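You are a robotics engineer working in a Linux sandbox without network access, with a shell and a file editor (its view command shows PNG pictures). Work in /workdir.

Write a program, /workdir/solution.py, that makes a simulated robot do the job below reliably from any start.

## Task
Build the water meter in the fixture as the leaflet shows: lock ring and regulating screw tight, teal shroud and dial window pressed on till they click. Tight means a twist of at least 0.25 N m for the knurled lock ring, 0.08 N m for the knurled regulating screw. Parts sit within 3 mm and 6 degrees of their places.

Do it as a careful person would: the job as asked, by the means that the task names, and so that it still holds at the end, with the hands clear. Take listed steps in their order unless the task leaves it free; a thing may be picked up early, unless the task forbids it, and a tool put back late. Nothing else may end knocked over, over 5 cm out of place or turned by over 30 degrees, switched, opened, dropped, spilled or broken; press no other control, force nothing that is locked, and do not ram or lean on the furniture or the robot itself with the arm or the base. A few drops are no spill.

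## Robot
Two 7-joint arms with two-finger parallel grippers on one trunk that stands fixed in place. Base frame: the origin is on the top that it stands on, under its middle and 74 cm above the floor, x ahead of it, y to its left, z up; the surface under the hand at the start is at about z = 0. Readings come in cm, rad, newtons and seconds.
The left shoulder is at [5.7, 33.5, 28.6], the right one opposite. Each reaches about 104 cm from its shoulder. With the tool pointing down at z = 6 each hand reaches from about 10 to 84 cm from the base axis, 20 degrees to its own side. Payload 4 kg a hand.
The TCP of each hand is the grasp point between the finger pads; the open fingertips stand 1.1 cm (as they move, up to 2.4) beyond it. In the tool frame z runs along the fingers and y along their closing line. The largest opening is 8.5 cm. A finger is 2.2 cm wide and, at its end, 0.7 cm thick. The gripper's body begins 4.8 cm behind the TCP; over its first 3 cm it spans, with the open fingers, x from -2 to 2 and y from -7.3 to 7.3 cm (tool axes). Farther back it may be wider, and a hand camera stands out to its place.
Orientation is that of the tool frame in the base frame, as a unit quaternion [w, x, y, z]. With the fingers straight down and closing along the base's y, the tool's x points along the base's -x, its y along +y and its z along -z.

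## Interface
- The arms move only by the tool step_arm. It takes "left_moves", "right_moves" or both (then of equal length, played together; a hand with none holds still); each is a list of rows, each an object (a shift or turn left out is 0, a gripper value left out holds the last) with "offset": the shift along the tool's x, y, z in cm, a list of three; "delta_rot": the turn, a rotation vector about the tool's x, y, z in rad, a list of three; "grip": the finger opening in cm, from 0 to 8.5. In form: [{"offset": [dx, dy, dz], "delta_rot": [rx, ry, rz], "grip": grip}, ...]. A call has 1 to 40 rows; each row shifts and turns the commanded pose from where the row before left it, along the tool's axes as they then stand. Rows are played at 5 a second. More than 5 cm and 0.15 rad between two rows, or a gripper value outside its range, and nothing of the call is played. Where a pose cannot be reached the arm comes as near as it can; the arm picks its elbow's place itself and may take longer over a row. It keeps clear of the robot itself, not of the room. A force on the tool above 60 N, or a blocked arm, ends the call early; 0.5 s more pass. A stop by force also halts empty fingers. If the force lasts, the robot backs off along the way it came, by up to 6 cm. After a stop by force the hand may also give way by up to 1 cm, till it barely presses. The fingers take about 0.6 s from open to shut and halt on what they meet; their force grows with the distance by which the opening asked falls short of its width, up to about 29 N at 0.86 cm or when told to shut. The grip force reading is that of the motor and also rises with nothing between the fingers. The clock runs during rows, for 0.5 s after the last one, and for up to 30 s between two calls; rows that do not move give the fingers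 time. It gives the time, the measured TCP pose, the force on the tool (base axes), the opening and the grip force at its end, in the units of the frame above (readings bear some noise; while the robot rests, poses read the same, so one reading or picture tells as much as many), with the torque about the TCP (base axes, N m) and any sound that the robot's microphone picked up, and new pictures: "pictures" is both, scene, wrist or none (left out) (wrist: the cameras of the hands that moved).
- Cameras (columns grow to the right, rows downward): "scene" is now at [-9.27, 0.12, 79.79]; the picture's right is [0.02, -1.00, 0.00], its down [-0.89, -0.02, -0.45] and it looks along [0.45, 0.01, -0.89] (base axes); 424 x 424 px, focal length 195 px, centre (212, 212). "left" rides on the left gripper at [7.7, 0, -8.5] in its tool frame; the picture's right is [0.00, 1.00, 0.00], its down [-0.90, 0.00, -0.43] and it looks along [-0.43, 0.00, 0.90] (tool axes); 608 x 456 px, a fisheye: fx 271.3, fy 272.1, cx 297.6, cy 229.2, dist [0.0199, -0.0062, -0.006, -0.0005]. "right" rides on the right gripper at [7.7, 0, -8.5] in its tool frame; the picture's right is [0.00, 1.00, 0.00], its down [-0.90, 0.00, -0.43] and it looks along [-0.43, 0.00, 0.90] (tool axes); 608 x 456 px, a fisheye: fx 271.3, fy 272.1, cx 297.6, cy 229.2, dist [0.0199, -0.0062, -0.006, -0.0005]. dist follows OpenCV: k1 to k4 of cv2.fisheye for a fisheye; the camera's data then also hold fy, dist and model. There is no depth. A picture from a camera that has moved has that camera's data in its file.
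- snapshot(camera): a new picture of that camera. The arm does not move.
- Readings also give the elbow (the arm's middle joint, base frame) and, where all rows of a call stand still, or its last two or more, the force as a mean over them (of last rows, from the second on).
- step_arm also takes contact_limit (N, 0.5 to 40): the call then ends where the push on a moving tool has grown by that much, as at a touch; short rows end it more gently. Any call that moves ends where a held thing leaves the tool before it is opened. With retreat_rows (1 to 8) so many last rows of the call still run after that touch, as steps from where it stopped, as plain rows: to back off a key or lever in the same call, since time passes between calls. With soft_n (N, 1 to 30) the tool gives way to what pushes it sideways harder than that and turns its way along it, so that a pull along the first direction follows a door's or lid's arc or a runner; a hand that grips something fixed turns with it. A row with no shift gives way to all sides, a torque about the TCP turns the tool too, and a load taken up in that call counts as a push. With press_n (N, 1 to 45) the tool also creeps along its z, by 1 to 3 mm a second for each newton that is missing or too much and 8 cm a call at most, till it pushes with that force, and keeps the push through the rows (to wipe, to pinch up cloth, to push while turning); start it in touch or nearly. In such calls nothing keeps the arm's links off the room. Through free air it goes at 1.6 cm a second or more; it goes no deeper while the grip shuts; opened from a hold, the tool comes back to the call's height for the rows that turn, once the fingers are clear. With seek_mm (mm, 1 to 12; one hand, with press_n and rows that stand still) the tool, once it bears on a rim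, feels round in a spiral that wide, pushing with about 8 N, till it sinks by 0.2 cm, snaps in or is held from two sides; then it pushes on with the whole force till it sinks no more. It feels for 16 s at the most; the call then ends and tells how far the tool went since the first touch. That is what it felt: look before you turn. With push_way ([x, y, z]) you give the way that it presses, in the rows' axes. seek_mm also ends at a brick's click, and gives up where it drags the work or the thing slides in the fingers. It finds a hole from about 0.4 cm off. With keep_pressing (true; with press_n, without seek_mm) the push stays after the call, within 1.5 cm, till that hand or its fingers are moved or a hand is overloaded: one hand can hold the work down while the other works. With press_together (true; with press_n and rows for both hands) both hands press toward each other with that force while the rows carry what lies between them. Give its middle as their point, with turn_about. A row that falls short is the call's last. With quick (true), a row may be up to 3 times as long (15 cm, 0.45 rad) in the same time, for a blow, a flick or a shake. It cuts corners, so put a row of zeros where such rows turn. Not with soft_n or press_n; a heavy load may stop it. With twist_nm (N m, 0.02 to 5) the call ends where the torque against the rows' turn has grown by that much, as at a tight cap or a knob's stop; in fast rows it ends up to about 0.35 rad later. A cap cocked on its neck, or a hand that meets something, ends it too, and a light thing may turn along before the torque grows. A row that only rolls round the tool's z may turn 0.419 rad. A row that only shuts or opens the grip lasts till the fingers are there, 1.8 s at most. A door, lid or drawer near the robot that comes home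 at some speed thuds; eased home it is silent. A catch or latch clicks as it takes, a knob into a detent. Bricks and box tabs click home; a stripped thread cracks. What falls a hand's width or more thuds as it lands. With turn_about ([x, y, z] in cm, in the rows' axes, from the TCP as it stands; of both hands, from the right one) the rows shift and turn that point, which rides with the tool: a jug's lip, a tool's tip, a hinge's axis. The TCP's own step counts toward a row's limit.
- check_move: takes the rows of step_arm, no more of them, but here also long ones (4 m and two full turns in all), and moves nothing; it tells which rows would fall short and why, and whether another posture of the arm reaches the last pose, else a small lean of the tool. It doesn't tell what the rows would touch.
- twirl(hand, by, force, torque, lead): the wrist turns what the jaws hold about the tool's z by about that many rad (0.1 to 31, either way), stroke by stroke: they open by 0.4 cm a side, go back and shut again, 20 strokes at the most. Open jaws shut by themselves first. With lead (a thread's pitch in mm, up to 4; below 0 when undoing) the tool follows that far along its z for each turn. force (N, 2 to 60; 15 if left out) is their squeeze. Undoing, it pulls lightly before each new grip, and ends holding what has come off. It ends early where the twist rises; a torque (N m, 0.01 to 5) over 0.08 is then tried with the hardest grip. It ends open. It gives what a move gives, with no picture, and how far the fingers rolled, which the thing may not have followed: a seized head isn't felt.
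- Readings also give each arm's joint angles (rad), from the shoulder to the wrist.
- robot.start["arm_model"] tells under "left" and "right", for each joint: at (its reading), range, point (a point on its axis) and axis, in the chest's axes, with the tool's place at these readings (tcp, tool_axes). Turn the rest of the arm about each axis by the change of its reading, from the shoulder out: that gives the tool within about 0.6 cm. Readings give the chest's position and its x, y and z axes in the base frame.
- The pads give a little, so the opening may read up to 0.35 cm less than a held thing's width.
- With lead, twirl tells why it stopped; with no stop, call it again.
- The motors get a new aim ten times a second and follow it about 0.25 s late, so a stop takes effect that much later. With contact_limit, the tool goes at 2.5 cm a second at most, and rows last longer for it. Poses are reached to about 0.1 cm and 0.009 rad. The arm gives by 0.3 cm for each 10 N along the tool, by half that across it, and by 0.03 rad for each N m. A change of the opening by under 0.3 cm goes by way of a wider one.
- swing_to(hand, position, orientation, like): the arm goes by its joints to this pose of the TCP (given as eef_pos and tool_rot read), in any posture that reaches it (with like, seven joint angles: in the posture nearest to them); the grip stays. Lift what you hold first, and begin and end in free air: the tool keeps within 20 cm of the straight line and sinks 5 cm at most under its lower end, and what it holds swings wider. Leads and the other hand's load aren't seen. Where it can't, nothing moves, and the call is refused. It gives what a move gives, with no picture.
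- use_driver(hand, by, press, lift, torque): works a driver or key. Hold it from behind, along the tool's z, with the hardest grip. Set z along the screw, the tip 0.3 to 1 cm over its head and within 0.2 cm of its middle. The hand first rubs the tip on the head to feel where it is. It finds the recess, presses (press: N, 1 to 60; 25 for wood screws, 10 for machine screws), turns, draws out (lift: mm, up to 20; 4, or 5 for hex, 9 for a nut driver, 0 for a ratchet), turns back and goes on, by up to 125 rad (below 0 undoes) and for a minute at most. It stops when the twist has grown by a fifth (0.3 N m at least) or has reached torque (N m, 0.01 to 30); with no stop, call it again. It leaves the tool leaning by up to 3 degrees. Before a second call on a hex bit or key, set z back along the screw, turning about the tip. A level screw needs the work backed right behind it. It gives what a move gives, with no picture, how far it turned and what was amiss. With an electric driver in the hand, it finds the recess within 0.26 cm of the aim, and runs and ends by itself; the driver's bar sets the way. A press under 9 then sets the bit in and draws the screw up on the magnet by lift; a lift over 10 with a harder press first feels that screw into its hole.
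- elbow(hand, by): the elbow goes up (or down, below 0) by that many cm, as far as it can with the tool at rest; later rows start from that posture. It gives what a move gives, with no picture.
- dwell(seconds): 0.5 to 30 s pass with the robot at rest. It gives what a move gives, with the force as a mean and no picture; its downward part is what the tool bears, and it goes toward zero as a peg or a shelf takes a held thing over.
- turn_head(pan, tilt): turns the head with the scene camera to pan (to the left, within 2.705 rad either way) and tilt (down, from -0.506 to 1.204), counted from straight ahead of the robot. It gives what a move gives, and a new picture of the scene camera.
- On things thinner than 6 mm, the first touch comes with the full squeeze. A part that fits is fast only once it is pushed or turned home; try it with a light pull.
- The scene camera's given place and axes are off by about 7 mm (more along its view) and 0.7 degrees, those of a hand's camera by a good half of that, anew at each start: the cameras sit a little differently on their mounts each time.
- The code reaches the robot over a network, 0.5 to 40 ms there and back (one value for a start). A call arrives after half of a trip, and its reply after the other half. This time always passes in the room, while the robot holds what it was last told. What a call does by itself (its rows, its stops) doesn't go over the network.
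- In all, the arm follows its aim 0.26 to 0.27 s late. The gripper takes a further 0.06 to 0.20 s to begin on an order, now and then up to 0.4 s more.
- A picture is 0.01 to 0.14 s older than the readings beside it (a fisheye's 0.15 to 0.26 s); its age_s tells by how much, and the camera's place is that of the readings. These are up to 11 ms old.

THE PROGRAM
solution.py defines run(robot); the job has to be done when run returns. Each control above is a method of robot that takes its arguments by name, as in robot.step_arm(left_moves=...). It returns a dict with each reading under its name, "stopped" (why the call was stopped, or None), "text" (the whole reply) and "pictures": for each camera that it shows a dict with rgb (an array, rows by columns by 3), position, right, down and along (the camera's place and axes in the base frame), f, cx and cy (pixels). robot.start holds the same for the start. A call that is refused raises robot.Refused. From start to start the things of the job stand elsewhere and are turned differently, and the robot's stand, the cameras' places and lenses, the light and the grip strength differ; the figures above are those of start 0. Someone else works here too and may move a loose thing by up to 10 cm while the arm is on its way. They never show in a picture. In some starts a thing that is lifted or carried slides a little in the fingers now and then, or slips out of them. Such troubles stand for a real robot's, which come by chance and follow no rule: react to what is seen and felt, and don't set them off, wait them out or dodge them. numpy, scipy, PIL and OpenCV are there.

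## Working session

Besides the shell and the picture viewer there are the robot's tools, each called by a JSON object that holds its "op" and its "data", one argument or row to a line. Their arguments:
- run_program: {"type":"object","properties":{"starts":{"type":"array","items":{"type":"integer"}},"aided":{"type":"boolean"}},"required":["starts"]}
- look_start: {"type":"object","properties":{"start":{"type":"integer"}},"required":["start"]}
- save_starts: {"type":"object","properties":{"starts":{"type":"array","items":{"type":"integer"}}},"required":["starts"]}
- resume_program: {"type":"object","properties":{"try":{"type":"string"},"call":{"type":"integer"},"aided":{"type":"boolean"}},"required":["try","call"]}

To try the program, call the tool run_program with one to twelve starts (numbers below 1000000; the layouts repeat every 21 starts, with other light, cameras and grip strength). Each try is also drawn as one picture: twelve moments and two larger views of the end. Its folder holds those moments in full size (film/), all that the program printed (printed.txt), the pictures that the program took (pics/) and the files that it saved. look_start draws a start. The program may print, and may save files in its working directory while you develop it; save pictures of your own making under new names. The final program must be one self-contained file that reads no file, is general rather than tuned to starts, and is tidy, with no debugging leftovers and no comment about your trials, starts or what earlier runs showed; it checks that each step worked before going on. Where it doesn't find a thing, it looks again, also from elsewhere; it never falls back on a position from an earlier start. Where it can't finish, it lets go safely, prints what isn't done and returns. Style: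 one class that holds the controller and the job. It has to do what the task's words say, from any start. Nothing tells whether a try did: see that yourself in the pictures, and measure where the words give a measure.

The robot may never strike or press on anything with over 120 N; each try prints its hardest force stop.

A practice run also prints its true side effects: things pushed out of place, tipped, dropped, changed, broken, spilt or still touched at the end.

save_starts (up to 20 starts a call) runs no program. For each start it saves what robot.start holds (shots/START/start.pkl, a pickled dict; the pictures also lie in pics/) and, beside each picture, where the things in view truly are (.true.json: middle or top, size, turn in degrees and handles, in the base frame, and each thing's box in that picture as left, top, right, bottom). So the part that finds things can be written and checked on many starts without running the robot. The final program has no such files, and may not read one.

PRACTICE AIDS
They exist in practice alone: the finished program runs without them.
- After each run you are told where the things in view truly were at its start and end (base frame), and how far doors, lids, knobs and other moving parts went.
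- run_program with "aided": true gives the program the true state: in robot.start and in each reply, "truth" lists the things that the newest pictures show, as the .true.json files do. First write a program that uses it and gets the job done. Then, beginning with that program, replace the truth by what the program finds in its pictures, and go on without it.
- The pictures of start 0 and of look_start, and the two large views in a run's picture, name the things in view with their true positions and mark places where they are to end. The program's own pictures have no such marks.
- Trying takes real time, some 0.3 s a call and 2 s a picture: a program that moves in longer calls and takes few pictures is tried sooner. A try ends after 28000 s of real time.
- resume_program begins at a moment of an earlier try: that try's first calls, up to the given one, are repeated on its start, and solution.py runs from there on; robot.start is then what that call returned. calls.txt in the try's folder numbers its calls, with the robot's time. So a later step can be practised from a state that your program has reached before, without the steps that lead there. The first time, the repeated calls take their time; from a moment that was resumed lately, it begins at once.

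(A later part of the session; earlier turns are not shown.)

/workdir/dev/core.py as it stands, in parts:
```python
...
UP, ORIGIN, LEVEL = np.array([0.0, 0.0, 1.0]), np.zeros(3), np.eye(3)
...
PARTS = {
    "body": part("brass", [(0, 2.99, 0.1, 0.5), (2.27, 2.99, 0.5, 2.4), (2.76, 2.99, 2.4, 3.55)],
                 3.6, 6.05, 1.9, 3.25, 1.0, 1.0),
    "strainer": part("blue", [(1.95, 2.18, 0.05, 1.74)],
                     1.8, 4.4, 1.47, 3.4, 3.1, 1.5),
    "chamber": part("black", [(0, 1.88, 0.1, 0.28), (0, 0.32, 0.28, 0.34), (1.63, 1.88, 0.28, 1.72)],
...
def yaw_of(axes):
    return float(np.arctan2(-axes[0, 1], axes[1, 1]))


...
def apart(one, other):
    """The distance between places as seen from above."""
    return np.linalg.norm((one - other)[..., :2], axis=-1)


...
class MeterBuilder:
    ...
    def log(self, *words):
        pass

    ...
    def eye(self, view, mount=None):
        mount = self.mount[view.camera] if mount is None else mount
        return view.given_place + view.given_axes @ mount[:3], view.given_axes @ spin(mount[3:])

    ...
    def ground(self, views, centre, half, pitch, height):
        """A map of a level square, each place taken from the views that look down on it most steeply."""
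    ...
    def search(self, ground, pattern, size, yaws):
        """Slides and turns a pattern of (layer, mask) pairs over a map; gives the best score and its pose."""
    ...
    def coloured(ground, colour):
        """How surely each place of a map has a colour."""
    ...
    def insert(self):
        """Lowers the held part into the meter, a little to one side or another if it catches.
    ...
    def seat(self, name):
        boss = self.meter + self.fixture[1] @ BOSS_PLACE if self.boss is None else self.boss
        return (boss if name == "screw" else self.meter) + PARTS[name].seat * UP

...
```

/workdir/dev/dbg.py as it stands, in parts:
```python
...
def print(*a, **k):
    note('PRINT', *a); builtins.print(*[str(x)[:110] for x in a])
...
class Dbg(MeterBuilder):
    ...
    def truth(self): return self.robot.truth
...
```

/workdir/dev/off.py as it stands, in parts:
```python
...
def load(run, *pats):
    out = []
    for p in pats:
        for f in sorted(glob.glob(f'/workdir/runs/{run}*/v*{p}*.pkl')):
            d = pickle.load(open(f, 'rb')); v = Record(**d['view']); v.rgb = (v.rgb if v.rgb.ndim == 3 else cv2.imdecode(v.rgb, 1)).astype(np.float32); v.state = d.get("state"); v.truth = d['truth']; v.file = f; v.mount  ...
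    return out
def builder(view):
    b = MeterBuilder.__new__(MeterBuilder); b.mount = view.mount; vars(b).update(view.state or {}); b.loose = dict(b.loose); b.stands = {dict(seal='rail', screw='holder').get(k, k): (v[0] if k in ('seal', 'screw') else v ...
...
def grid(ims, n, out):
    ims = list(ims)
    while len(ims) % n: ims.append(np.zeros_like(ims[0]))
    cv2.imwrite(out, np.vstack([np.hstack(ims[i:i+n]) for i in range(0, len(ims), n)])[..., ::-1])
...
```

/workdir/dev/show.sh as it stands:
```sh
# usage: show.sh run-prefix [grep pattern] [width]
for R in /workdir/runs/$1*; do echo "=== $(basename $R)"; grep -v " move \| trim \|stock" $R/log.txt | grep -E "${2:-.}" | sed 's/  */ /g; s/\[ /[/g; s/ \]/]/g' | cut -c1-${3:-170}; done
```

```bash
cd /workdir/dev; cat w5.py; cat > w9.py <<'EOF'
from off import *
import sys
# in-hand error and meter error at each first check_hold, with how many tries the insert took
names = sys.argv[2].split(',')
for R in sorted(glob.glob(f'/workdir/runs/{sys.argv[1]}*')):
    run = R.split('/')[-1]
    for name in names:
        vs = load(run, f'_{name}_check_hold')
        for v in vs[:1] + vs[7:8]:
            b = builder(v); t = v.truth[name]; h = b.hold
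            p, A = v.tool[0] + v.tool[1] @ h.place, v.tool[1] @ h.axes
            e = np.array(t['centre']) - (p + PARTS[name].height / 2 * A[:, 2])
            m = (np.array(v.truth['body']['centre']) - b.meter)[:2] if name != 'body' else np.zeros(2)
            print(run, name, b.active, len(vs), 'part true-est', e.round(2), 'tool frame', (v.tool[1].T @ e).round(2), 'meter true-est', m.round(2), 'net', (e[:2] - m).round(2), 'tilt', t['tilt'], 'yaw', t['yaw'], round(np.degrees(yaw_of(A)), 1))
EOF
python w9.py 043 body;  python w9.py 043 plate; python w9.py 043 register
```

```text
from off import *
import sys
name=sys.argv[1]
for R in sorted(glob.glob('/workdir/runs/03[789]_*')):
    run=R.split('/')[-1]; vs=load(run,f'_{name}_check_hold')
    if not vs: continue
    v=vs[0]; b=builder(v); h=b.hold; place=v.tool[0]+v.tool[1]@h.place; axes=v.tool[1]@h.axes
    mid=place+PARTS[name].height/2*axes[:,2]
    err=np.array(v.truth[name]['centre'])-mid
    L=open(R+'/log.txt').read(); L=L[L.index('CHECKPOINT '+name):]
    m=re.search(r'lowered %s (\[.*?\])'%name,L); t=re.search(r'truth \w+ err .*? tilt (\d+)',L[m.end():]) if m else None
    print(run[-2:],b.active[0],'err base',err.round(2),'tool',(err@v.tool[1]).round(2),'hold',h.place.round(2),'tilt',v.truth[name]['tilt'],'meter err',(np.array(v.truth['body']['centre'])-b.meter)[:2].round(2),'yaw %.0f'%np.degrees(yaw_of(v.tool[1])),re.sub(' +',' ',m[1]) if m else '', 'END',t[1] if t else '')
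043_start100 body left 1 part true-est [-0.02  0.03 -0.01] tool frame [-0.02 -0.03  0.01] meter true-est [0. 0.] net [-0.02  0.03] tilt 0 yaw 0.0 0.3
043_start101 body left 1 part true-est [ 0.08 -0.07  0.05] tool frame [ 0.08  0.07 -0.05] meter true-est [0. 0.] net [ 0.08 -0.07] tilt 0 yaw 0.0 0.1
043_start102 body right 1 part true-est [-0.    0.    0.04] tool frame [-0.    0.   -0.04] meter true-est [0. 0.] net [-0.  0.] tilt 0 yaw -90.0 -90.0
043_start103 body left 1 part true-est [ 0.01 -0.04 -0.01] tool frame [0.01 0.04 0.01] meter true-est [0. 0.] net [ 0.01 -0.04] tilt 0 yaw 0.0 -0.2
043_start92 body right 1 part true-est [-0.06  0.05  0.05] tool frame [ 0.05 -0.06 -0.05] meter true-est [0. 0.] net [-0.06  0.05] tilt 0 yaw -89.0 -89.5
043_start93 body right 1 part true-est [-0.03  0.06  0.01] tool frame [ 0.06 -0.03 -0.01] meter true-est [0. 0.] net [-0.03  0.06] tilt 0 yaw -90.0 -90.1
043_start94 body right 1 part true-est [-0.01 -0.01  0.04] tool frame [-0.01 -0.01 -0.04] meter true-est [0. 0.] net [-0.01 -0.01] tilt 0 yaw -90.0 -90.2
043_start95 body right 1 part true-est [-0.03 -0.03  0.05] tool frame [-0.03 -0.03 -0.05] meter true-est [0. 0.] net [-0.03 -0.03] tilt 0 yaw -91.0 -90.1
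043_start96 body right 8 part true-est [-0.08  0.06 -0.14] tool frame [ 0.06 -0.07  0.14] meter true-est [0. 0.] net [-0.08  0.06] tilt 2 yaw -84.0 -89.9
043_start96 body right 8 part true-est [-0.06  0.08  0.03] tool frame [ 0.08 -0.06 -0.03] meter true-est [0. 0.] net [-0.06  0.08] tilt 0 yaw -90.0 -90.1
043_start97 body left 1 part true-est [-0.01  0.03  0.02] tool frame [-0.01 -0.03 -0.02] meter true-est [0. 0.] net [-0.01  0.03] tilt 0 yaw 0.0 -0.0
043_start98 body right 1 part true-est [0.03 0.04 0.03] tool frame [ 0.03 -0.04 -0.03] meter true-est [0. 0.] net [0.03 0.04] tilt 0 yaw 0.0 0.3
043_start99 body right 1 part true-est [ 0.02  0.02 -0.01] tool frame [0.02 0.03 0.01] meter true-est [0. 0.] net [0.02 0.02] tilt 0 yaw -89.0 -89.4
043_start100 plate right 1 part true-est [-0.04 -0.    0.02] tool frame [-0.03 -0.03 -0.02] meter true-est [ 0.02 -0.01] net [-0.06  0.01] tilt 0 yaw -2.0 10.1
043_start101 plate right 1 part true-est [0.02 0.02 0.  ] tool frame [ 0.03 -0.   -0.  ] meter true-est [-0.02  0.04] net [ 0.03 -0.01] tilt 0 yaw 20.0 10.0
043_start102 plate left 13 part true-est [-0.03  0.   -0.02] tool frame [-0.    0.03  0.02] meter true-est [-0.   -0.01] net [-0.03  0.01] tilt 0 yaw -44.0 29.8
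043_start102 plate left 13 part true-est [-0.03 -0.08 -0.01] tool frame [0.08 0.03 0.01] meter true-est [-0.   -0.01] net [-0.02 -0.07] tilt 0 yaw -13.0 29.7
043_start103 plate right 1 part true-est [-0.04 -0.07 -0.05] tool frame [-0.08  0.01  0.05] meter true-est [ 0.01 -0.01] net [-0.04 -0.06] tilt 0 yaw 15.0 10.0
043_start92 plate left 1 part true-est [-0.05 -0.07  0.04] tool frame [ 0.07  0.05 -0.04] meter true-est [-0.04 -0.02] net [-0.01 -0.05] tilt 0 yaw -56.0 20.1
043_start93 plate left 1 part true-est [-0.02 -0.06  0.02] tool frame [ 0.06  0.02 -0.02] meter true-est [-0.  0.] net [-0.02 -0.06] tilt 0 yaw -74.0 9.7
043_start94 plate left 1 part true-est [-0.02  0.04  0.02] tool frame [-0.04  0.02 -0.02] meter true-est [0.   0.04] net [-0.03 -0.  ] tilt 0 yaw -120.0 -0.1
043_start95 plate left 1 part true-est [0.07 0.08 0.  ] tool frame [-0.09 -0.07  0.  ] meter true-est [0.01 0.07] net [0.06 0.01] tilt 0 yaw -91.0 10.0
043_start96 plate left 1 part true-est [-0.07  0.    0.05] tool frame [-0.01  0.07 -0.05] meter true-est [-0.02  0.03] net [-0.04 -0.03] tilt 0 yaw -72.0 19.9
043_start97 plate right 2 part true-est [0.01 0.01 0.03] tool frame [ 0.01  0.01 -0.03] meter true-est [-0.01  0.  ] net [0.02 0.01] tilt 0 yaw 12.0 10.2
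043_start98 plate right 1 part true-est [-0.01 -0.05  0.02] tool frame [-0.05  0.02 -0.02] meter true-est [-0.03  0.04] net [ 0.02 -0.09] tilt 0 yaw 33.0 10.5
043_start99 plate left 1 part true-est [-0.05 -0.04  0.  ] tool frame [ 0.03  0.05 -0.  ] meter true-est [ 0.   -0.03] net [-0.05 -0.  ] tilt 0 yaw -58.0 20.5
043_start100 register left 2 part true-est [-0.03 -0.07  0.03] tool frame [ 0.08  0.02 -0.03] meter true-est [-0.03  0.01] net [-0.   -0.08] tilt 0 yaw 1.0 0.3
043_start101 register right 1 part true-est [-0.03  0.06  0.  ] tool frame [ 0.06 -0.03 -0.  ] meter true-est [-0.01  0.05] net [-0.02  0.  ] tilt 0 yaw 1.0 -0.2
043_start102 register right 1 part true-est [-0.01 -0.   -0.05] tool frame [-0.   -0.01  0.05] meter true-est [ 0.02 -0.04] net [-0.03  0.04] tilt 0 yaw -90.0 -90.1
043_start103 register right 1 part true-est [ 0.01  0.04 -0.02] tool frame [ 0.04 -0.01  0.02] meter true-est [-0.05  0.06] net [ 0.06 -0.03] tilt 0 yaw -1.0 -0.1
043_start92 register left 1 part true-est [-0.01  0.    0.03] tool frame [-0.01  0.01 -0.03] meter true-est [ 0. -0.] net [-0.01  0.01] tilt 0 yaw -91.0 -89.9
043_start93 register left 5 part true-est [ 0.07 -0.07  0.02] tool frame [ 0.09 -0.04 -0.02] meter true-est [0.05 0.  ] net [ 0.01 -0.08] tilt 1 yaw -91.0 -90.4
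043_start94 register left 1 part true-est [-0.05 -0.06  0.02] tool frame [ 0.06  0.05 -0.02] meter true-est [0.01 0.  ] net [-0.06 -0.06] tilt 0 yaw -89.0 -89.9
043_start95 register left 3 part true-est [ 0.07 -0.    0.02] tool frame [ 0.   -0.07 -0.02] meter true-est [0.01 0.08] net [ 0.06 -0.08] tilt 0 yaw -89.0 -90.0
043_start96 register left 1 part true-est [ 0.    0.01 -0.03] tool frame [-0.01 -0.    0.03] meter true-est [-0.01 -0.  ] net [0.01 0.01] tilt 0 yaw -90.0 -90.2
043_start97 register right 1 part true-est [-0.04  0.05  0.01] tool frame [ 0.02 -0.06 -0.01] meter true-est [0.03 0.07] net [-0.06 -0.02] tilt 0 yaw -1.0 0.1
043_start98 register right 1 part true-est [-0.02 -0.01 -0.02] tool frame [-0.02 -0.02  0.02] meter true-est [-0.03  0.05] net [ 0.01 -0.06] tilt 0 yaw 0.0 0.5
043_start99 register left 1 part true-est [ 0.01 -0.   -0.02] tool frame [ 0.   -0.01  0.02] meter true-est [ 0.02 -0.02] net [-0.01  0.02] tilt 1 yaw -90.0 -89.4
```

```bash
cd /workdir/dev; cat > w10.py <<'EOF'
import glob, re, sys, collections
tab = collections.defaultdict(list)
runs = sorted(r for p in sys.argv[1:] for r in glob.glob(f'/workdir/runs/{p}*'))
for R in runs:
    L = open(R + '/log.txt').read()
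    for name in 'body strainer chamber impeller cover seal plate shield lock register shroud window screw'.split():
        tab[name].append((len(re.findall(r'lowered %s' % name, L)), len(re.findall(r'pressed %s' % name, L)), len(re.findall(r'(?:shoved|salvage) %s' % name, L))))
print(' ' * 9, *[f'{R.split("start")[-1]:>5}' for R in runs])
for k, v in tab.items(): print(f'{k:9}', *[f'{(str(a) if a != 1 else ".") + "p" * min(b, 2) * (k not in ("shroud", "window") or b > 1) + "s" * min(c, 2):>5}' for a, b, c in v])
EOF
python w10.py 039 043
```

```text
             80    81    82    83    84    85    86    87    88    89    90    91   100   101   102   103    92    93    94    95    96    97    98    99
body          .     .     .     .     .     .     .    .s     .     .     .     .     .     .     .     .     .     .     .     .     8     .     .     .
strainer      .     .     .     .     .     .     .     .     .     .     .     .     .     .     .     .     .     .     .     .     .     . .ppss     .
chamber       .     .     .    .s     .     .     .     .     .     .     .     .     .     .     .     .     .     .     .     .     .     .     .     .
impeller      .     .     .     .     .     .     .     .     .     .     .     .     .     .     .     .     .     .     .     .     .     .     .     .
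cover         .     .     .     .     .     .     .     .     .     .     .     .     .     .     .     .     .     .     .     .     .     .     .     .
seal          .    .p     .     .  .pss   .ss     .     .     .   .ss  .pss     .     .     .     .     .     .   .ps     .     .     .     .     .     .
plate         .     .     .     0     .     0     .     .     .     .     .     .     .     .    13     .     .     .     .     .     .     2     .     .
shield        .     .     .     .     .     0     .     .     .     .     .     .     .     .     .     2     .     .     .     .     .     .     .     .
lock          .     .     .     .     .     0     .     .     .     .     .     .     .     .     .     .     .     .     .     .     .     .     .     .
register      .     .     .     .     .     0     .     .     .     .     2     .     2     .     .     .     .    5s     .     3     .     .     .     .
shroud        .     .     .     .     .     0     .     .     .     .     .     .     .     .     .     .     .     .     .     .     .     .     .     .
window        .     .     .     .     .     0     .     .     .     .     .     .     .     .     .     .     .     .     .     .     .     .     .     .
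screw         .     .     .     .     .     0     .     .     .     .     .     .     .     .     .     .     .     .     .     .     .     .     .     .
```

```bash
cd /workdir/dev; cat > w11.py <<'EOF'
import glob, re, sys, numpy as np
np.set_printoptions(precision=2, suppress=True)
vec = lambda s: np.array(s.split(), float)
runs = sorted(r for p in sys.argv[1:] for r in glob.glob(f'/workdir/runs/{p}*'))
for name in 'strainer chamber impeller cover plate shield lock register shroud'.split():
    rows = []
    for R in runs:
        L = open(R + '/log.txt').read()
        m = re.search(r'CHECKPOINT %s .*?TRUTH %s \[(.*?)\]' % (name, name), L, re.S)
        if not m: continue
        h = re.findall(r'host (\w+) \[(.*?)\] (\S+) \[(.*?)\]', m[0])
        if not h: continue
        h = h[-1]; meter = vec(h[1])[:2]; e = vec(re.findall(r'truth \w+ err \[(.*?)\]', m[0])[-1])[:2]
        true = vec(m[1]) - meter; est = true + e
        rows.append(np.r_[true, est])
    rows = np.array(rows); t, e = rows[:, :2], rows[:, 2:]
    n = lambda a: (round(float(np.sqrt((a ** 2).sum(1).mean())), 3), round(float(np.linalg.norm(a, axis=1).max()), 2))
    print(name, len(rows), 'true offset rms,max', n(t), 'est err', n(e - t), 'half', n(e / 2 - t), 'mean true', t.mean(0))
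EOF
python w11.py 039 043; sh show.sh 043_start102 "cover|seal" 170
```

```text
strainer 24 true offset rms,max (0.067, 0.12) est err (0.039, 0.06) half (0.043, 0.08) mean true [-0. -0.]
chamber 24 true offset rms,max (0.092, 0.17) est err (0.051, 0.1) half (0.063, 0.11) mean true [-0.01 -0.02]
impeller 24 true offset rms,max (0.12, 0.29) est err (0.042, 0.08) half (0.075, 0.18) mean true [-0.01  0.01]
cover 24 true offset rms,max (0.113, 0.28) est err (0.044, 0.07) half (0.072, 0.16) mean true [ 0.03 -0.05]
plate 23 true offset rms,max (0.084, 0.18) est err (0.048, 0.08) half (0.055, 0.11) mean true [-0.   -0.02]
shield 23 true offset rms,max (0.098, 0.15) est err (0.048, 0.07) half (0.063, 0.11) mean true [ 0.   -0.02]
lock 23 true offset rms,max (0.046, 0.08) est err (0.037, 0.07) half (0.039, 0.07) mean true [0.   0.02]
register 23 true offset rms,max (0.111, 0.17) est err (0.041, 0.07) half (0.066, 0.1) mean true [ 0.03 -0.03]
shroud 23 true offset rms,max (0.04, 0.08) est err (0.037, 0.07) half (0.036, 0.08) mean true [0.01 0.  ]
=== 043_start102
[104 #69] stand seal 0.398 [42.01 24.09 0.] 1.471
CHECKPOINT cover 249
[418 #255] spot cover [np.float32(0.92), np.float32(0.92)] [42.3 15.41 0.] 0.684 0.3
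[428 #263] gripped cover 1.92 2.0 25.2 [0.01 -0.01 0.06]
[429 #265] held cover 0.567 [-0.05 0.08 0.]
[436 #269] hold cover 0.017 0.613 0.567 1.92
[442 #271] lowered cover [-0. -0.1 -0.02] [-0.8, 0.1, -0.5] 1.92
[454 #283] fit cover [27.57 -5.16 3.03] off seat [0.04 -0.23 0.03] tilt 0.31 share 0.652 look 1.269 colour 0.857 merit 125.53
TRUTH cover [0.11 -0.22] [3.0, 4.5] 0 -123.0
CHECKPOINT seal 283
[469 #291] spot seal [np.float32(1.0), np.float32(1.0)] [42.05 25.61 0.93] 1.0 0.3
[469 #291] stand seal 0.465 [42. 24.06 0.] 1.551
[483 #300] gripped seal 5.14 5.2 12.4 [0.01 0. 0.04]
[484 #302] held seal 0.944 [0.01 -0.03 0.]
[491 #306] hold seal 0.116 0.889 0.944 5.14
[494 #309] lowered seal [0.01 -0.06 0.13] [-0.7, 0.1, 0.4] 5.14
[506 #321] fit seal [27.5 -4.94 3.26] off seat [-0.02 -0.01 -0.14] tilt 0.381 share 0.531 look 1.065 colour 0.439 merit 81.093
TRUTH seal [0.01 0.08] [3.4, 3.7] 0 -133.0
```

```bash
cd /workdir/dev; cat > w12.py <<'EOF'
import glob, re, sys, pickle, numpy as np
sys.path.insert(0, '.')
names = 'body strainer chamber impeller cover seal plate shield lock register shroud window'.split()
print(' ' * 14, *[f'{n[:6]:>9}' for n in names])
for R in sorted(r for p in sys.argv[1:] for r in glob.glob(f'/workdir/runs/{p}*')):
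    d = pickle.load(open(sorted(glob.glob(R + '/v*.pkl'))[-1], 'rb')); t = d['truth']
    nominal = np.round(d['fixture'][0][:2] / 2.5) * 2.5; body = np.array(t['body']['centre'][:2])
    print(f'{R.split("/")[-1]:14}', *[f"{np.linalg.norm(np.array(t[n]['centre'][:2]) - nominal):4.2f}/{np.linalg.norm(np.array(t[n]['centre'][:2]) - body):4.2f}" for n in names])
print(t['cover'])
EOF
python w12.py 039 043
```

```text
                    body    strain    chambe    impell     cover      seal     plate    shield      lock    regist    shroud    window
039_start80    0.10/0.00 0.14/0.10 0.22/0.14 0.10/0.14 0.14/0.10 0.10/0.20 0.10/0.14 0.10/0.14 0.10/0.00 0.00/0.10 0.10/0.00 0.10/0.00
039_start81    0.10/0.00 0.10/0.14 0.10/0.00 0.10/0.00 0.10/0.00 0.00/0.10 0.00/0.10 0.10/0.14 0.10/0.00 0.14/0.10 0.10/0.00 0.10/0.00
039_start82    0.10/0.00 0.14/0.10 0.14/0.10 0.10/0.00 0.14/0.10 0.14/0.10 0.00/0.10 0.10/0.00 0.10/0.00 0.20/0.10 0.10/0.00 0.10/0.00
039_start83    0.10/0.00 0.14/0.10 0.10/0.14 0.10/0.00 0.10/0.14 0.14/0.10 0.00/0.10 0.00/0.10 0.10/0.00 0.10/0.00 0.10/0.00 0.10/0.00
039_start84    0.10/0.00 0.10/0.00 0.10/0.14 0.10/0.20 0.14/0.10 0.10/0.20 0.00/0.10 0.00/0.10 0.10/0.00 0.22/0.14 0.10/0.00 0.10/0.00
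039_start85    0.00/0.00 0.14/0.14 0.10/0.10 0.22/0.22 0.14/0.14 0.10/0.10 17.06/17.06 27.81/27.81 37.41/37.41 13.30/13.30 26.11/26.11 26.56/26.56
039_start86    0.00/0.00 0.00/0.00 0.10/0.10 0.10/0.10 0.10/0.10 0.10/0.10 0.00/0.00 0.10/0.10 0.00/0.00 0.10/0.10 0.00/0.00 0.00/0.00
039_start87    0.10/0.00 0.14/0.10 0.22/0.20 0.28/0.22 0.14/0.10 0.10/0.00 0.10/0.00 0.00/0.10 0.10/0.00 0.14/0.10 0.10/0.00 0.10/0.00
039_start88    0.10/0.00 0.14/0.10 0.14/0.10 0.10/0.20 0.10/0.00 0.10/0.20 0.10/0.00 0.10/0.00 0.10/0.00 0.14/0.10 0.10/0.00 0.10/0.00
039_start89    0.00/0.00 0.00/0.00 0.00/0.00 0.14/0.14 0.00/0.00 0.10/0.10 0.00/0.00 0.00/0.00 0.00/0.00 0.00/0.00 0.00/0.00 0.00/0.00
039_start90    0.00/0.00 0.14/0.14 0.10/0.10 0.22/0.22 0.14/0.14 0.00/0.00 0.10/0.10 0.14/0.14 0.00/0.00 0.14/0.14 0.00/0.00 0.00/0.00
039_start91    0.10/0.00 0.00/0.10 0.14/0.10 0.10/0.00 0.10/0.00 0.00/0.10 0.10/0.14 0.10/0.00 0.10/0.00 0.00/0.10 0.10/0.00 0.10/0.00
043_start100   0.00/0.00 0.10/0.10 0.20/0.20 0.22/0.22 0.10/0.10 0.14/0.14 0.10/0.10 0.10/0.10 0.00/0.00 0.00/0.00 0.00/0.00 0.00/0.00
043_start101   0.10/0.00 0.22/0.14 0.22/0.14 0.22/0.14 0.22/0.14 0.14/0.10 0.20/0.10 0.20/0.10 0.10/0.00 0.10/0.00 0.10/0.00 0.10/0.00
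043_start102   0.00/0.00 0.14/0.14 0.22/0.22 0.36/0.36 0.22/0.22 0.10/0.10 0.10/0.10 0.10/0.10 0.00/0.00 0.00/0.00 0.00/0.00 0.00/0.00
043_start103   0.10/0.00 0.10/0.00 0.14/0.10 0.10/0.14 0.10/0.14 0.10/0.00 0.14/0.10 0.14/0.10 0.10/0.00 0.10/0.00 0.10/0.00 0.10/0.00
043_start92    0.10/0.00 0.10/0.00 0.14/0.10 0.14/0.10 0.10/0.14 0.10/0.14 0.00/0.10 0.00/0.10 0.10/0.00 0.14/0.10 0.10/0.00 0.10/0.00
043_start93    0.00/0.00 0.14/0.14 0.14/0.14 0.20/0.20 0.14/0.14 0.10/0.10 0.00/0.00 0.00/0.00 0.00/0.00 0.10/0.10 0.00/0.00 0.00/0.00
043_start94    0.10/0.00 0.14/0.10 0.10/0.14 0.10/0.14 0.10/0.14 0.10/0.20 0.10/0.00 0.10/0.00 0.10/0.00 0.20/0.10 0.10/0.00 0.10/0.00
043_start95    0.10/0.00 0.10/0.00 0.10/0.00 0.00/0.10 0.10/0.00 0.00/0.10 0.10/0.00 0.14/0.10 0.10/0.00 0.10/0.00 0.10/0.00 0.10/0.00
043_start96    0.10/0.00 0.14/0.10 0.22/0.14 0.30/0.20 0.22/0.14 0.10/0.00 0.20/0.10 0.22/0.14 0.10/0.00 0.00/0.10 0.10/0.00 0.10/0.00
043_start97    0.10/0.00 0.20/0.10 0.14/0.10 0.10/0.14 0.10/0.00 0.00/0.10 0.10/0.00 0.14/0.10 0.10/0.00 0.10/0.00 0.10/0.00 0.10/0.00
043_start98    0.00/0.00 0.10/0.10 0.20/0.20 0.00/0.00 0.10/0.10 0.00/0.00 0.10/0.10 0.10/0.10 0.00/0.00 0.00/0.00 0.00/0.00 0.00/0.00
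043_start99    0.00/0.00 0.14/0.14 0.00/0.00 0.14/0.14 0.14/0.14 0.10/0.10 0.00/0.00 0.00/0.00 0.00/0.00 0.10/0.10 0.00/0.00 0.00/0.00
{'name': 'orange chamber cover', 'centre': [27.4, 5.1, 3.7], 'size': [3.8, 3.8, 1.4], 'yaw': -132.0, 'tilt': 0, 'foot_top_z': [3.0, 4.5]}
```

```bash
cd /workdir/dev; cat > w13.py <<'EOF'
import glob, re, sys, pickle, numpy as np
sys.path.insert(0, '.')
for run in sys.argv[1:]:
    R = glob.glob(f'/workdir/runs/{run}*')[0]; last = {}
    print('==', run)
    for f in sorted(glob.glob(R + '/v*.pkl')):
        d = pickle.load(open(f, 'rb')); t = d['truth']
        if d['fixture'] is None: continue
        nominal = np.round(d['fixture'][0][:2] / 2.5) * 2.5; out = []
        for n in 'body strainer chamber impeller cover'.split():
            if n not in t: continue
            o = (np.array(t[n]['centre'][:2]) - nominal).round(1); k = (*o.tolist(), t[n]['foot_top_z'][0], t[n]['tilt'])
            if np.abs(o).max() < 1 and k[2] < 3.2 and last.get(n) != k: out.append(f'{n} {k}'); last[n] = k
        if out: print(f.split('/')[-1][:-4], *out)
EOF
python w13.py 043_start102 043_start96 039_start87 043_start100 039_start90; sh show.sh 043_start102 "lowered (str|cha|imp|cov)"; sh show.sh 043_start96 "lowered (str|cha|imp|cov)"
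```

```text
== 043_start102
v021_body_advance body (0.0, 0.1, 1.0, 0)
v029_strainer_advance strainer (0.0, 0.1, 1.5, 0)
v040_chamber_advance chamber (0.0, 0.2, 1.5, 0)
v045_impeller_advance chamber (0.0, 0.1, 1.5, 0) impeller (0.1, 0.0, 1.8, 0)
v050_cover_advance strainer (0.1, 0.0, 1.5, 0) chamber (0.1, -0.1, 1.5, 0) impeller (0.0, -0.2, 1.8, 0) cover (0.1, -0.2, 3.0, 0)
v062_plate_check_hold body (0.0, 0.0, 1.0, 0) strainer (0.1, -0.1, 1.5, 0) chamber (0.1, -0.2, 1.5, 0) impeller (0.0, -0.3, 1.8, 0)
v067_plate_seek body (0.0, 0.1, 1.0, 0) strainer (0.0, 0.0, 1.5, 0) chamber (0.0, -0.1, 1.5, 0) cover (0.0, -0.2, 3.0, 0)
v080_plate_advance chamber (0.1, -0.1, 1.5, 0) cover (0.0, -0.1, 3.0, 0)
v093_lock_advance body (0.0, -0.1, 1.0, 0) strainer (-0.1, -0.1, 1.5, 0) chamber (-0.1, -0.2, 1.5, 0) impeller (-0.2, -0.3, 1.8, 0) cover (-0.1, -0.2, 3.0, 0)
v103_shroud_advance cover (-0.2, -0.2, 3.0, 0)
v115_screw_look_at_boss body (0.0, 0.0, 1.0, 0) cover (-0.1, -0.2, 3.0, 0)
== 043_start96
v035_body_advance body (-0.1, 0.0, 1.0, 0)
v042_strainer_advance strainer (-0.1, 0.0, 1.5, 0)
v047_chamber_advance chamber (-0.1, 0.0, 1.5, 0)
v052_impeller_advance impeller (-0.1, -0.1, 1.8, 0)
v064_cover_advance chamber (0.0, -0.1, 1.5, 0) impeller (-0.1, -0.2, 1.8, 0) cover (0.0, -0.1, 3.0, 0)
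v075_plate_advance chamber (-0.1, -0.1, 1.5, 0)
v095_lock_advance body (0.0, -0.1, 1.0, 0) strainer (-0.1, -0.1, 1.5, 0) chamber (0.0, -0.2, 1.5, 0) impeller (0.0, -0.3, 1.8, 0) cover (0.0, -0.2, 3.0, 0)
v117_screw_look_at_boss chamber (-0.1, -0.2, 1.5, 0) cover (-0.1, -0.2, 3.0, 0)
== 039_start87
v031_body_advance body (0.0, 0.0, 1.0, 0)
v038_strainer_advance strainer (0.0, 0.0, 1.5, 0)
v043_chamber_advance chamber (0.1, 0.0, 1.5, 0)
v048_impeller_advance impeller (0.1, 0.1, 1.8, 0)
v053_cover_advance cover (0.0, 0.1, 3.0, 0)
v064_plate_advance chamber (0.0, 0.0, 1.5, 0) impeller (0.0, 0.1, 1.8, 0) cover (0.0, 0.0, 3.0, 0)
v074_lock_advance body (0.0, 0.1, 1.0, 0) strainer (0.0, 0.1, 1.5, 0) chamber (0.1, 0.1, 1.5, 0) impeller (0.2, 0.2, 1.8, 0) cover (0.1, 0.1, 3.0, 0)
v084_shroud_advance cover (0.1, 0.2, 3.0, 0)
v096_screw_look_at_boss strainer (0.1, 0.1, 1.5, 0) chamber (0.2, 0.1, 1.5, 0) cover (0.1, 0.1, 3.0, 0)
== 043_start100
v021_body_advance body (0.0, -0.1, 1.0, 0)
v028_strainer_advance strainer (0.0, 0.0, 1.5, 0)
v033_chamber_advance chamber (0.0, -0.1, 1.5, 0)
v038_impeller_advance impeller (0.0, 0.0, 1.8, 0)
v043_cover_advance strainer (0.0, -0.1, 1.5, 0) chamber (0.0, -0.2, 1.5, 0) impeller (-0.1, -0.3, 1.8, 0) cover (0.0, -0.2, 3.0, 0)
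v066_lock_advance body (-0.1, 0.0, 1.0, 0) strainer (-0.1, -0.1, 1.5, 0) chamber (-0.1, -0.1, 1.5, 0) impeller (-0.1, -0.2, 1.8, 0) cover (-0.1, -0.1, 3.0, 0)
v091_screw_look_at_boss body (0.0, 0.0, 1.0, 0) strainer (0.0, -0.1, 1.5, 0) chamber (0.0, -0.2, 1.5, 0) cover (0.0, -0.1, 3.0, 0)
== 039_start90
v021_body_advance body (0.0, -0.1, 1.0, 0)
v028_strainer_advance strainer (-0.1, 0.0, 1.5, 0)
v033_chamber_advance chamber (-0.1, -0.1, 1.5, 0)
v042_impeller_advance chamber (-0.1, 0.0, 1.5, 0) impeller (0.0, 0.0, 1.8, 0)
v054_cover_advance chamber (-0.1, -0.1, 1.5, 0) impeller (-0.1, -0.2, 1.8, 0) cover (0.0, -0.2, 3.0, 0)
v062_seal_seek impeller (0.0, -0.3, 1.8, 0)
v067_seal_seek body (-0.1, -0.1, 1.0, 0) impeller (-0.1, -0.2, 1.8, 0) cover (-0.1, -0.2, 3.0, 0)
v072_seal_seek body (0.1, -0.1, 1.0, 0) strainer (0.1, -0.1, 1.5, 0) chamber (0.0, -0.1, 1.5, 0) impeller (0.1, -0.3, 1.8, 0) cover (0.1, -0.2, 3.0, 0)
v077_seal_seek body (0.0, -0.1, 1.0, 0) strainer (0.0, -0.1, 1.5, 0) chamber (-0.1, -0.2, 1.5, 0) impeller (0.0, -0.3, 1.8, 0) cover (0.0, -0.2, 3.0, 0)
v085_seal_seek body (-0.1, -0.1, 1.0, 0) strainer (-0.1, -0.1, 1.5, 0) chamber (-0.1, -0.1, 1.5, 0)
v090_seal_seek impeller (-0.1, -0.3, 1.8, 0)
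v100_seal_advance body (0.0, -0.1, 1.0, 0) strainer (0.0, 0.0, 1.5, 0) chamber (0.0, -0.1, 1.5, 0) impeller (0.0, -0.2, 1.8, 0)
v105_plate_advance chamber (-0.1, -0.1, 1.5, 0)
v115_lock_advance body (0.0, 0.0, 1.0, 0) strainer (-0.1, 0.0, 1.5, 0) impeller (-0.1, -0.2, 1.8, 0) cover (-0.1, -0.1, 3.0, 0)
v121_register_advance body (0.0, -0.1, 1.0, 0)
v138_screw_look_at_boss body (0.0, 0.0, 1.0, 0) strainer (-0.1, 0.1, 1.5, 0) chamber (-0.1, 0.0, 1.5, 0)
=== 043_start102
[235 #132] lowered strainer [0.08 0.04 0.13] [-0.1, 0.1, 0.6] 4.31
[327 #199] lowered chamber [-0.02 0.05 -0.05] [-0.4, 0.5, 1.1] 3.77
[386 #237] lowered impeller [0.13 0.11 0.] [0.5, 0.2, -0.3] 1.02
[442 #271] lowered cover [-0. -0.1 -0.02] [-0.8, 0.1, -0.5] 1.92
=== 043_start96
[395 #229] lowered strainer [0. 0.08 0.04] [-0.1, 0.2, 0.5] 4.39
[435 #260] lowered chamber [0.01 0.02 -0.02] [0.8, -0.6, 0.4] 3.77
[480 #290] lowered impeller [-0.07 0.03 -0.03] [-0.1, 0.2, 0.1] 1.02
[584 #365] lowered cover [0.05 -0.08 0.04] [-0.4, 0.1, 0.5] 1.98
```

```bash
cd /workdir/dev; python w9.py 039 cover | cut -c1-150; python w9.py 043 cover | cut -c1-150; for r in 039 043; do sh show.sh $r "lowered cover|TRUTH cover|gripped cover|held cover" | tr '\n' ' ' | sed 's/===/\n/g; s/\[[0-9]* #[0-9]*\]//g' | cut -c1-230; done
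```

```text
039_start80 cover left 1 part true-est [ 0.   -0.05 -0.06] tool frame [0.04 0.01 0.06] meter true-est [-0.02  0.07] net [ 0.02 -0.12] tilt 0 yaw 5.0 -
039_start81 cover left 1 part true-est [-0.01 -0.07  0.02] tool frame [ 0.07  0.01 -0.02] meter true-est [-0.04  0.  ] net [ 0.04 -0.08] tilt 0 yaw -1
039_start82 cover left 1 part true-est [-0.02 -0.08  0.04] tool frame [ 0.07  0.05 -0.04] meter true-est [-0.02 -0.01] net [-0.01 -0.07] tilt 1 yaw 19
039_start83 cover left 1 part true-est [ 0.04 -0.01 -0.03] tool frame [ 0.01 -0.04  0.03] meter true-est [-0.07  0.01] net [ 0.11 -0.02] tilt 1 yaw -1
039_start84 cover left 1 part true-est [-0.02 -0.05 -0.01] tool frame [0.05 0.02 0.01] meter true-est [-0.03 -0.03] net [ 0.02 -0.03] tilt 0 yaw -133.
039_start85 cover left 1 part true-est [-0.02 -0.1  -0.  ] tool frame [ 0.1   0.02 -0.  ] meter true-est [0.04 0.02] net [-0.05 -0.13] tilt 1 yaw -107
039_start86 cover left 1 part true-est [-0.04  0.05  0.01] tool frame [-0.05  0.04 -0.01] meter true-est [-0.04 -0.05] net [-0.   0.1] tilt 0 yaw -107
039_start87 cover left 1 part true-est [-0.   -0.05 -0.02] tool frame [0.04 0.01 0.02] meter true-est [-0.06 -0.08] net [0.05 0.03] tilt 0 yaw -106.0 
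039_start88 cover left 1 part true-est [-0.07  0.05 -0.02] tool frame [-0.06  0.06  0.02] meter true-est [-0.05 -0.01] net [-0.02  0.05] tilt 0 yaw -1
039_start89 cover right 1 part true-est [-0.06 -0.05  0.  ] tool frame [-0.05 -0.06  0.  ] meter true-est [-0.04 -0.01] net [-0.02 -0.04] tilt 0 yaw -
039_start90 cover left 1 part true-est [-0.01 -0.01 -0.01] tool frame [0.01 0.01 0.01] meter true-est [ 0.02 -0.01] net [-0.03  0.  ] tilt 1 yaw -74.0
039_start91 cover left 1 part true-est [-0.02 -0.06  0.01] tool frame [ 0.06  0.03 -0.01] meter true-est [-0.04 -0.03] net [ 0.02 -0.04] tilt 0 yaw -1
043_start100 cover left 1 part true-est [ 0.04 -0.03 -0.01] tool frame [ 0.04 -0.03  0.01] meter true-est [ 0.01 -0.05] net [0.03 0.02] tilt 0 yaw -11
043_start101 cover left 1 part true-est [-0.02 -0.04 -0.06] tool frame [0.03 0.02 0.06] meter true-est [-0.04  0.04] net [ 0.03 -0.08] tilt 1 yaw 4.0 
043_start102 cover left 1 part true-est [ 0.03 -0.2   0.01] tool frame [ 0.2  -0.03 -0.01] meter true-est [-0.03  0.03] net [ 0.06 -0.23] tilt 1 yaw -
043_start103 cover left 1 part true-est [ 0.01 -0.09  0.02] tool frame [ 0.08  0.02 -0.02] meter true-est [0. 0.] net [ 0.   -0.09] tilt 1 yaw 18.0 -1
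043_start92 cover left 1 part true-est [-0.03 -0.05  0.  ] tool frame [ 0.04  0.04 -0.  ] meter true-est [0.04 0.  ] net [-0.07 -0.05] tilt 0 yaw -87.
043_start93 cover left 1 part true-est [ 0.04 -0.11 -0.06] tool frame [ 0.1  -0.05  0.06] meter true-est [ 0.03 -0.01] net [ 0.01 -0.1 ] tilt 0 yaw -1
043_start94 cover right 1 part true-est [-0.03  0.03 -0.05] tool frame [ 0.03 -0.03  0.05] meter true-est [0.   0.02] net [-0.03  0.01] tilt 1 yaw -10
043_start95 cover left 1 part true-est [ 0.05  0.02 -0.04] tool frame [-0.02 -0.05  0.04] meter true-est [0.02 0.03] net [ 0.03 -0.01] tilt 1 yaw -104
043_start96 cover left 1 part true-est [ 0.06 -0.02 -0.07] tool frame [ 0.02 -0.06  0.07] meter true-est [-0.04  0.02] net [ 0.1  -0.03] tilt 0 yaw -1
043_start97 cover right 1 part true-est [0.01 0.07 0.01] tool frame [ 0.06 -0.03 -0.01] meter true-est [-0.05  0.01] net [0.06 0.05] tilt 0 yaw -36.0 
043_start98 cover left 1 part true-est [ 0.07 -0.09 -0.02] tool frame [ 0.11 -0.04  0.02] meter true-est [-0.02  0.05] net [ 0.09 -0.14] tilt 0 yaw 7.
043_start99 cover left 1 part true-est [ 0.05 -0.02 -0.02] tool frame [ 0.03 -0.05  0.02] meter true-est [-0.01 -0.06] net [0.07 0.04] tilt 1 yaw -131

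 039_start80  gripped cover 1.92 2.0 25.9 [0.01 0.03 0.01]  held cover 0.57 [0.05 0.02 0.]  lowered cover [0.09 0.09 0.01] [0.4, -0.1, 0.3] 1.92 TRUTH cover [0.11 0.02] [3.0, 4.5] 0 4.0 
 039_start81  gripped cover 1.93 2.0 27.6 [0.01 -0.04 -0.]  held cover 0.515 [0.02 0. 0.]  lowered cover [0.05 -0.04 0.01] [0.5, 0.6, 1.0] 1.93 TRUTH cover [-0.01 -0.02] [3.0, 4.5] 0 -124.0 
 039_start82  gripped cover 1.98 2.0 40.2 [0.05 -0.02 -0.04]  held cover 0.586 [-0.01 0.06 0.]  lowered cover [0.02 0.02 -0.07] [-0.4, 0.3, 1.0] 1.98 TRUTH cover [0.02 -0.07] [3.0, 4.5] 0 19.0 
 039_start83  gripped cover 1.96 2.0 36.4 [0.05 0.01 0.02]  held cover 0.575 [0.04 0.03 0.]  lowered cover [0.08 -0.05 -0.01] [-0.1, 0.1, 0.5] 1.96 TRUTH cover [0.19 0.] [3.0, 4.5] 0 -127.0 
 039_start84  gripped cover 1.94 2.0 39.7 [-0.02 0.01 -0.01]  held cover 0.556 [-0.01 0.01 0.]  lowered cover [0.07 -0.08 0.01] [-0.1, -0.6, -0.4] 1.94 TRUTH cover [-0.12 0.08] [3.0, 4.5] 0 -133.0 
 039_start85  gripped cover 1.82 2.0 43.2 [0.04 0.02 0.04]  held cover 0.55 [-0. 0.1 0.]  lowered cover [-0.03 -0.03 -0.06] [0.1, -0.4, -0.3] 1.82 TRUTH cover [0.09 -0.01] [3.0, 4.5] 0 -107.0 
 039_start86  gripped cover 1.86 2.0 27.6 [0.03 -0.02 -0.01]  held cover 0.53 [0.01 0.02 0.]  lowered cover [-0.06 0.03 -0.01] [0.2, 0.0, 0.9] 1.85 TRUTH cover [-0.11 0.09] [3.0, 4.5] 0 -109.0 
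 039_start87  gripped cover 1.78 2.0 32.5 [0.03 0.01 0.05]  held cover 0.622 [0. 0.05 0.]  lowered cover [-0.02 -0.01 -0.09] [0.2, -0.8, 0.6] 1.78 TRUTH cover [-0.02 0.11] [3.0, 4.5] 0 -107.0 
 039_start88  gripped cover 1.79 2.0 37.5 [0.01 -0.05 0.02]  held cover 0.521 [0. -0.02 0.]  lowered cover [0.03 -0.06 0.] [-0.2, -0.3, 0.4] 1.79 TRUTH cover [0.09 0.1] [3.0, 4.5] 0 -103.0 
 039_start89  gripped cover 1.96 2.0 40.3 [0.02 -0.03 0.02]  held cover 0.583 [0.07 0.04 0.]  lowered cover [0.05 -0.03 -0.01] [-0.8, -0.2, 1.1] 1.9 TRUTH cover [-0.01 0.21] [3.0, 4.5] 0 -62.0 
 039_start90  gripped cover 0.0 2.0 17.8 [-0.06 0.06 -0.03]  gripped cover 1.87 2.0 21.8 [0. -0.04 0.1]  held cover 0.598 [-0. 0.03 0.]  lowered cover [-0.03 -0.07 -0.03] [0.1, 0.6, 0.5] 1.82 TRUTH cover [0.02 -0.2] [3.0, 4.5] 0 -
 039_start91  gripped cover 1.81 2.0 23.9 [0.03 -0.04 0.05]  held cover 0.612 [-0.05 0.01 0.]  lowered cover [-0.06 0.01 -0.13] [-0.3, 0.5, -0.2] 1.81 TRUTH cover [-0.01 0.01] [3.0, 4.5] 0 -108.0 

 043_start100  gripped cover 1.96 2.0 23.6 [0.07 -0.04 0.04]  held cover 0.639 [0.02 0.06 0.]  lowered cover [-0.01 -0.15 -0.01] [0.6, -0.1, 0.6] 1.92 TRUTH cover [-0.01 -0.19] [3.0, 4.5] 0 -10.0 
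 043_start101  gripped cover 1.92 2.0 24.2 [-0.05 -0.04 0.06]  held cover 0.481 [-0.06 0. 0.]  lowered cover [0.06 -0.01 -0.] [-0.6, 0.7, 0.9] 1.92 TRUTH cover [0.2 -0.08] [3.0, 4.5] 0 3.0 
 043_start102  gripped cover 1.92 2.0 25.2 [0.01 -0.01 0.06]  held cover 0.567 [-0.05 0.08 0.]  lowered cover [-0. -0.1 -0.02] [-0.8, 0.1, -0.5] 1.92 TRUTH cover [0.11 -0.22] [3.0, 4.5] 0 -123.0 
 043_start103  gripped cover 1.97 2.0 29.5 [-0.03 -0.12 0.09]  held cover 0.66 [-0.1 0. 0.]  lowered cover [0.04 0.04 0.01] [0.0, 0.2, 0.2] 1.97 TRUTH cover [0.2 -0.08] [3.0, 4.5] 0 18.0 
 043_start92  gripped cover 1.93 2.0 39.7 [-0.02 0.02 0.02]  held cover 0.526 [-0.03 0.04 0.]  lowered cover [0.07 -0.01 -0.02] [0.0, -0.7, -0.1] 1.93 TRUTH cover [0.1 -0.09] [3.0, 4.5] 0 -87.0 
 043_start93  gripped cover 1.87 2.0 34.4 [0.02 -0.01 -0.]  held cover 0.574 [-0.02 0.01 0.]  lowered cover [0.04 0.05 0.01] [-0.5, 0.1, -0.3] 1.87 TRUTH cover [0.1 0.09] [3.0, 4.5] 0 -126.0 
 043_start94  gripped cover 1.87 2.0 28.9 [-0.04 0.01 0.02]  held cover 0.571 [-0.01 -0.03 0.]  lowered cover [0.07 -0.09 -0.08] [0.4, -0.4, -0.1] 1.87 TRUTH cover [0.1 -0.1] [3.0, 4.5] 0 -105.0 
 043_start95  gripped cover 1.89 2.0 39.9 [-0. -0.02 0.04]  held cover 0.545 [0.01 -0.01 0.]  lowered cover [-0.01 -0.02 0.01] [-0.1, 0.1, 0.9] 1.89 TRUTH cover [-0.01 -0.] [3.0, 4.5] 0 -105.0 
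 043_start96  gripped cover 0.02 2.0 30.5 [0.03 -0.06 -0.05]  gripped cover 1.98 2.0 37.8 [0.04 0.01 0.07]  held cover 0.541 [-0.03 0.01 0.]  lowered cover [0.05 -0.08 0.04] [-0.4, 0.1, 0.5] 1.98 TRUTH cover [0. -0.11] [3.0, 4.5] 
 043_start97  gripped cover 1.97 2.0 37.5 [-0. -0.01 0.01]  held cover 0.545 [0.03 -0.01 0.]  lowered cover [-0.13 0.09 -0.01] [0.3, 0.1, -0.5] 1.97 TRUTH cover [-0.11 0.13] [3.0, 4.5] 0 -37.0 
 043_start98  gripped cover 1.92 2.0 40.0 [0.01 -0.02 -0.04]  held cover 0.622 [-0.04 0. 0.]  lowered cover [0.01 0.06 -0.09] [-0.3, 0.2, -0.4] 1.92 TRUTH cover [0.12 0.] [3.0, 4.5] 0 7.0 
 043_start99  gripped cover 1.92 2.0 34.5 [-0.04 -0.02 -0.]  held cover 0.519 [-0.06 -0.03 0.]  lowered cover [-0.02 -0.01 0.01] [-0.3, -0.1, 0.1] 1.92 TRUTH cover [0.01 0.09] [3.0, 4.5] 0 -132.0 
```

```bash
cd /workdir/dev; cat > w8.py <<'EOF'
from off import *
ims = []
for R in sorted(glob.glob('/workdir/runs/039_*') + glob.glob('/workdir/runs/04[0-3]_*')+ glob.glob('/workdir/runs/03[78]_*')):
    run = R.split('/')[-1]; vs = load(run, '_seal_advance')
    for i in range(0, min(len(vs), 6) - 1, 2):
        b = builder(vs[i + 1]); t = vs[i + 1].truth['seal']; views = vs[i:i + 2]
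        out = []
        for h in (0.15,):
            middle = b.seat('seal') + h * UP; rs = []
            for v in views:
                g = b.ground([v], middle, 5, 0.06, middle[2])
                red = g.points[cv2.erode(b.coloured(g, 'red') * g.seen, np.eye(3, dtype=np.uint8)) > 0.4]
                rs.append(apart(red, middle))
            out += [(len(r), round(float(np.mean(r > 2.85)), 2), round(float(np.mean(r < 2.0)), 2)) for r in rs]
        print(run, i, 'truth z', round(t['centre'][2] - 3.55, 2), 'tilt', t['tilt'], out, flush=True)
EOF
python w8.py
```

```text
037_start64 0 truth z 0.05 tilt 0 [(756, 0.0, 0.13), (571, 0.0, 0.33)]
037_start65 0 truth z 0.05 tilt 0 [(694, 0.01, 0.16), (771, 0.0, 0.42)]
037_start70 0 truth z 0.05 tilt 0 [(513, 0.02, 0.25), (685, 0.0, 0.36)]
037_start76 0 truth z 0.05 tilt 0 [(616, 0.01, 0.25), (615, 0.0, 0.16)]
038_start66 0 truth z 0.05 tilt 0 [(732, 0.0, 0.15), (738, 0.0, 0.29)]
038_start67 0 truth z 0.45 tilt 12 [(1011, 0.0, 0.1), (972, 0.05, 0.2)]
038_start67 2 truth z 0.05 tilt 0 [(565, 0.0, 0.16), (580, 0.0, 0.26)]
038_start79 0 truth z 0.05 tilt 0 [(618, 0.0, 0.17), (720, 0.0, 0.22)]
039_start80 0 truth z 0.05 tilt 0 [(715, 0.0, 0.27), (728, 0.0, 0.17)]
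039_start81 0 truth z 0.15 tilt 5 [(956, 0.0, 0.13), (655, 0.0, 0.33)]
039_start81 2 truth z 0.15 tilt 2 [(900, 0.0, 0.14), (609, 0.0, 0.32)]
039_start82 0 truth z 0.05 tilt 0 [(502, 0.0, 0.14), (448, 0.0, 0.23)]
039_start83 0 truth z 0.05 tilt 0 [(861, 0.0, 0.12), (685, 0.0, 0.3)]
039_start84 0 truth z 0.55 tilt 15 [(1102, 0.0, 0.21), (1072, 0.09, 0.35)]
039_start84 2 truth z 0.05 tilt 0 [(804, 0.0, 0.35), (977, 0.0, 0.34)]
039_start85 0 truth z 0.55 tilt 16 [(1164, 0.01, 0.18), (1042, 0.04, 0.3)]
039_start86 0 truth z 0.05 tilt 0 [(659, 0.0, 0.14), (639, 0.0, 0.17)]
039_start87 0 truth z 0.05 tilt 0 [(703, 0.0, 0.19), (590, 0.0, 0.28)]
039_start88 0 truth z 0.05 tilt 0 [(1187, 0.0, 0.35), (808, 0.0, 0.2)]
039_start89 0 truth z 0.55 tilt 16 [(1545, 0.0, 0.43), (1108, 0.14, 0.24)]
039_start90 0 truth z 0.55 tilt 16 [(1035, 0.0, 0.14), (1026, 0.07, 0.34)]
039_start90 2 truth z 0.05 tilt 0 [(738, 0.0, 0.26), (688, 0.0, 0.26)]
039_start91 0 truth z 0.05 tilt 0 [(468, 0.0, 0.18), (523, 0.0, 0.4)]
040_start84 0 truth z 0.05 tilt 0 [(705, 0.0, 0.23), (632, 0.0, 0.38)]
040_start84 2 truth z 0.05 tilt 0 [(771, 0.0, 0.16), (641, 0.0, 0.19)]
041_start85 0 truth z 0.05 tilt 0 [(738, 0.0, 0.2), (608, 0.0, 0.42)]
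042_start90 0 truth z 0.05 tilt 0 [(663, 0.0, 0.09), (662, 0.0, 0.34)]
043_start100 0 truth z 0.05 tilt 0 [(654, 0.0, 0.12), (745, 0.0, 0.07)]
043_start101 0 truth z 0.05 tilt 0 [(528, 0.0, 0.21), (514, 0.0, 0.12)]
043_start102 0 truth z 0.05 tilt 0 [(628, 0.0, 0.11), (511, 0.02, 0.21)]
043_start103 0 truth z 0.05 tilt 0 [(502, 0.0, 0.18), (586, 0.0, 0.18)]
043_start92 0 truth z 0.05 tilt 0 [(717, 0.0, 0.13), (711, 0.0, 0.26)]
043_start93 0 truth z 0.05 tilt 0 [(533, 0.02, 0.2), (827, 0.0, 0.47)]
043_start93 2 truth z 0.05 tilt 0 [(584, 0.0, 0.2), (785, 0.0, 0.46)]
043_start94 0 truth z 0.05 tilt 0 [(783, 0.02, 0.19), (634, 0.01, 0.38)]
043_start95 0 truth z 0.05 tilt 0 [(625, 0.01, 0.12), (618, 0.0, 0.33)]
043_start96 0 truth z 0.05 tilt 0 [(577, 0.0, 0.12), (680, 0.0, 0.23)]
043_start97 0 truth z 0.05 tilt 0 [(734, 0.0, 0.18), (577, 0.0, 0.07)]
043_start98 0 truth z 0.05 tilt 0 [(570, 0.0, 0.24), (498, 0.0, 0.18)]
043_start99 0 truth z 0.05 tilt 0 [(702, 0.01, 0.18), (692, 0.0, 0.31)]
```

```bash
cd /workdir/dev; cat > w14.py <<'EOF'
from off import *
ims = []
for run in ('043_start93', '040_start84', '039_start90', '039_start81'):
    vs = load(run, '_seal_advance')[:2]; b = builder(vs[1]); middle = b.seat('seal') + 0.15 * UP
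    for v in vs:
        g = b.ground([v], middle, 4.5, 0.06, middle[2]); im = np.clip(g.rgb, 0, 255).astype(np.uint8); im2 = im.copy()
        im2[cv2.erode(b.coloured(g, 'red') * g.seen, np.eye(3, dtype=np.uint8)) > 0.4] = (255, 0, 255)
        ims += [cv2.resize(x, (300, 300), interpolation=cv2.INTER_NEAREST) for x in (im, im2)]
grid(ims, 4, '/tmp/a.png')
EOF
python w14.py
```

```text
(no output)
```

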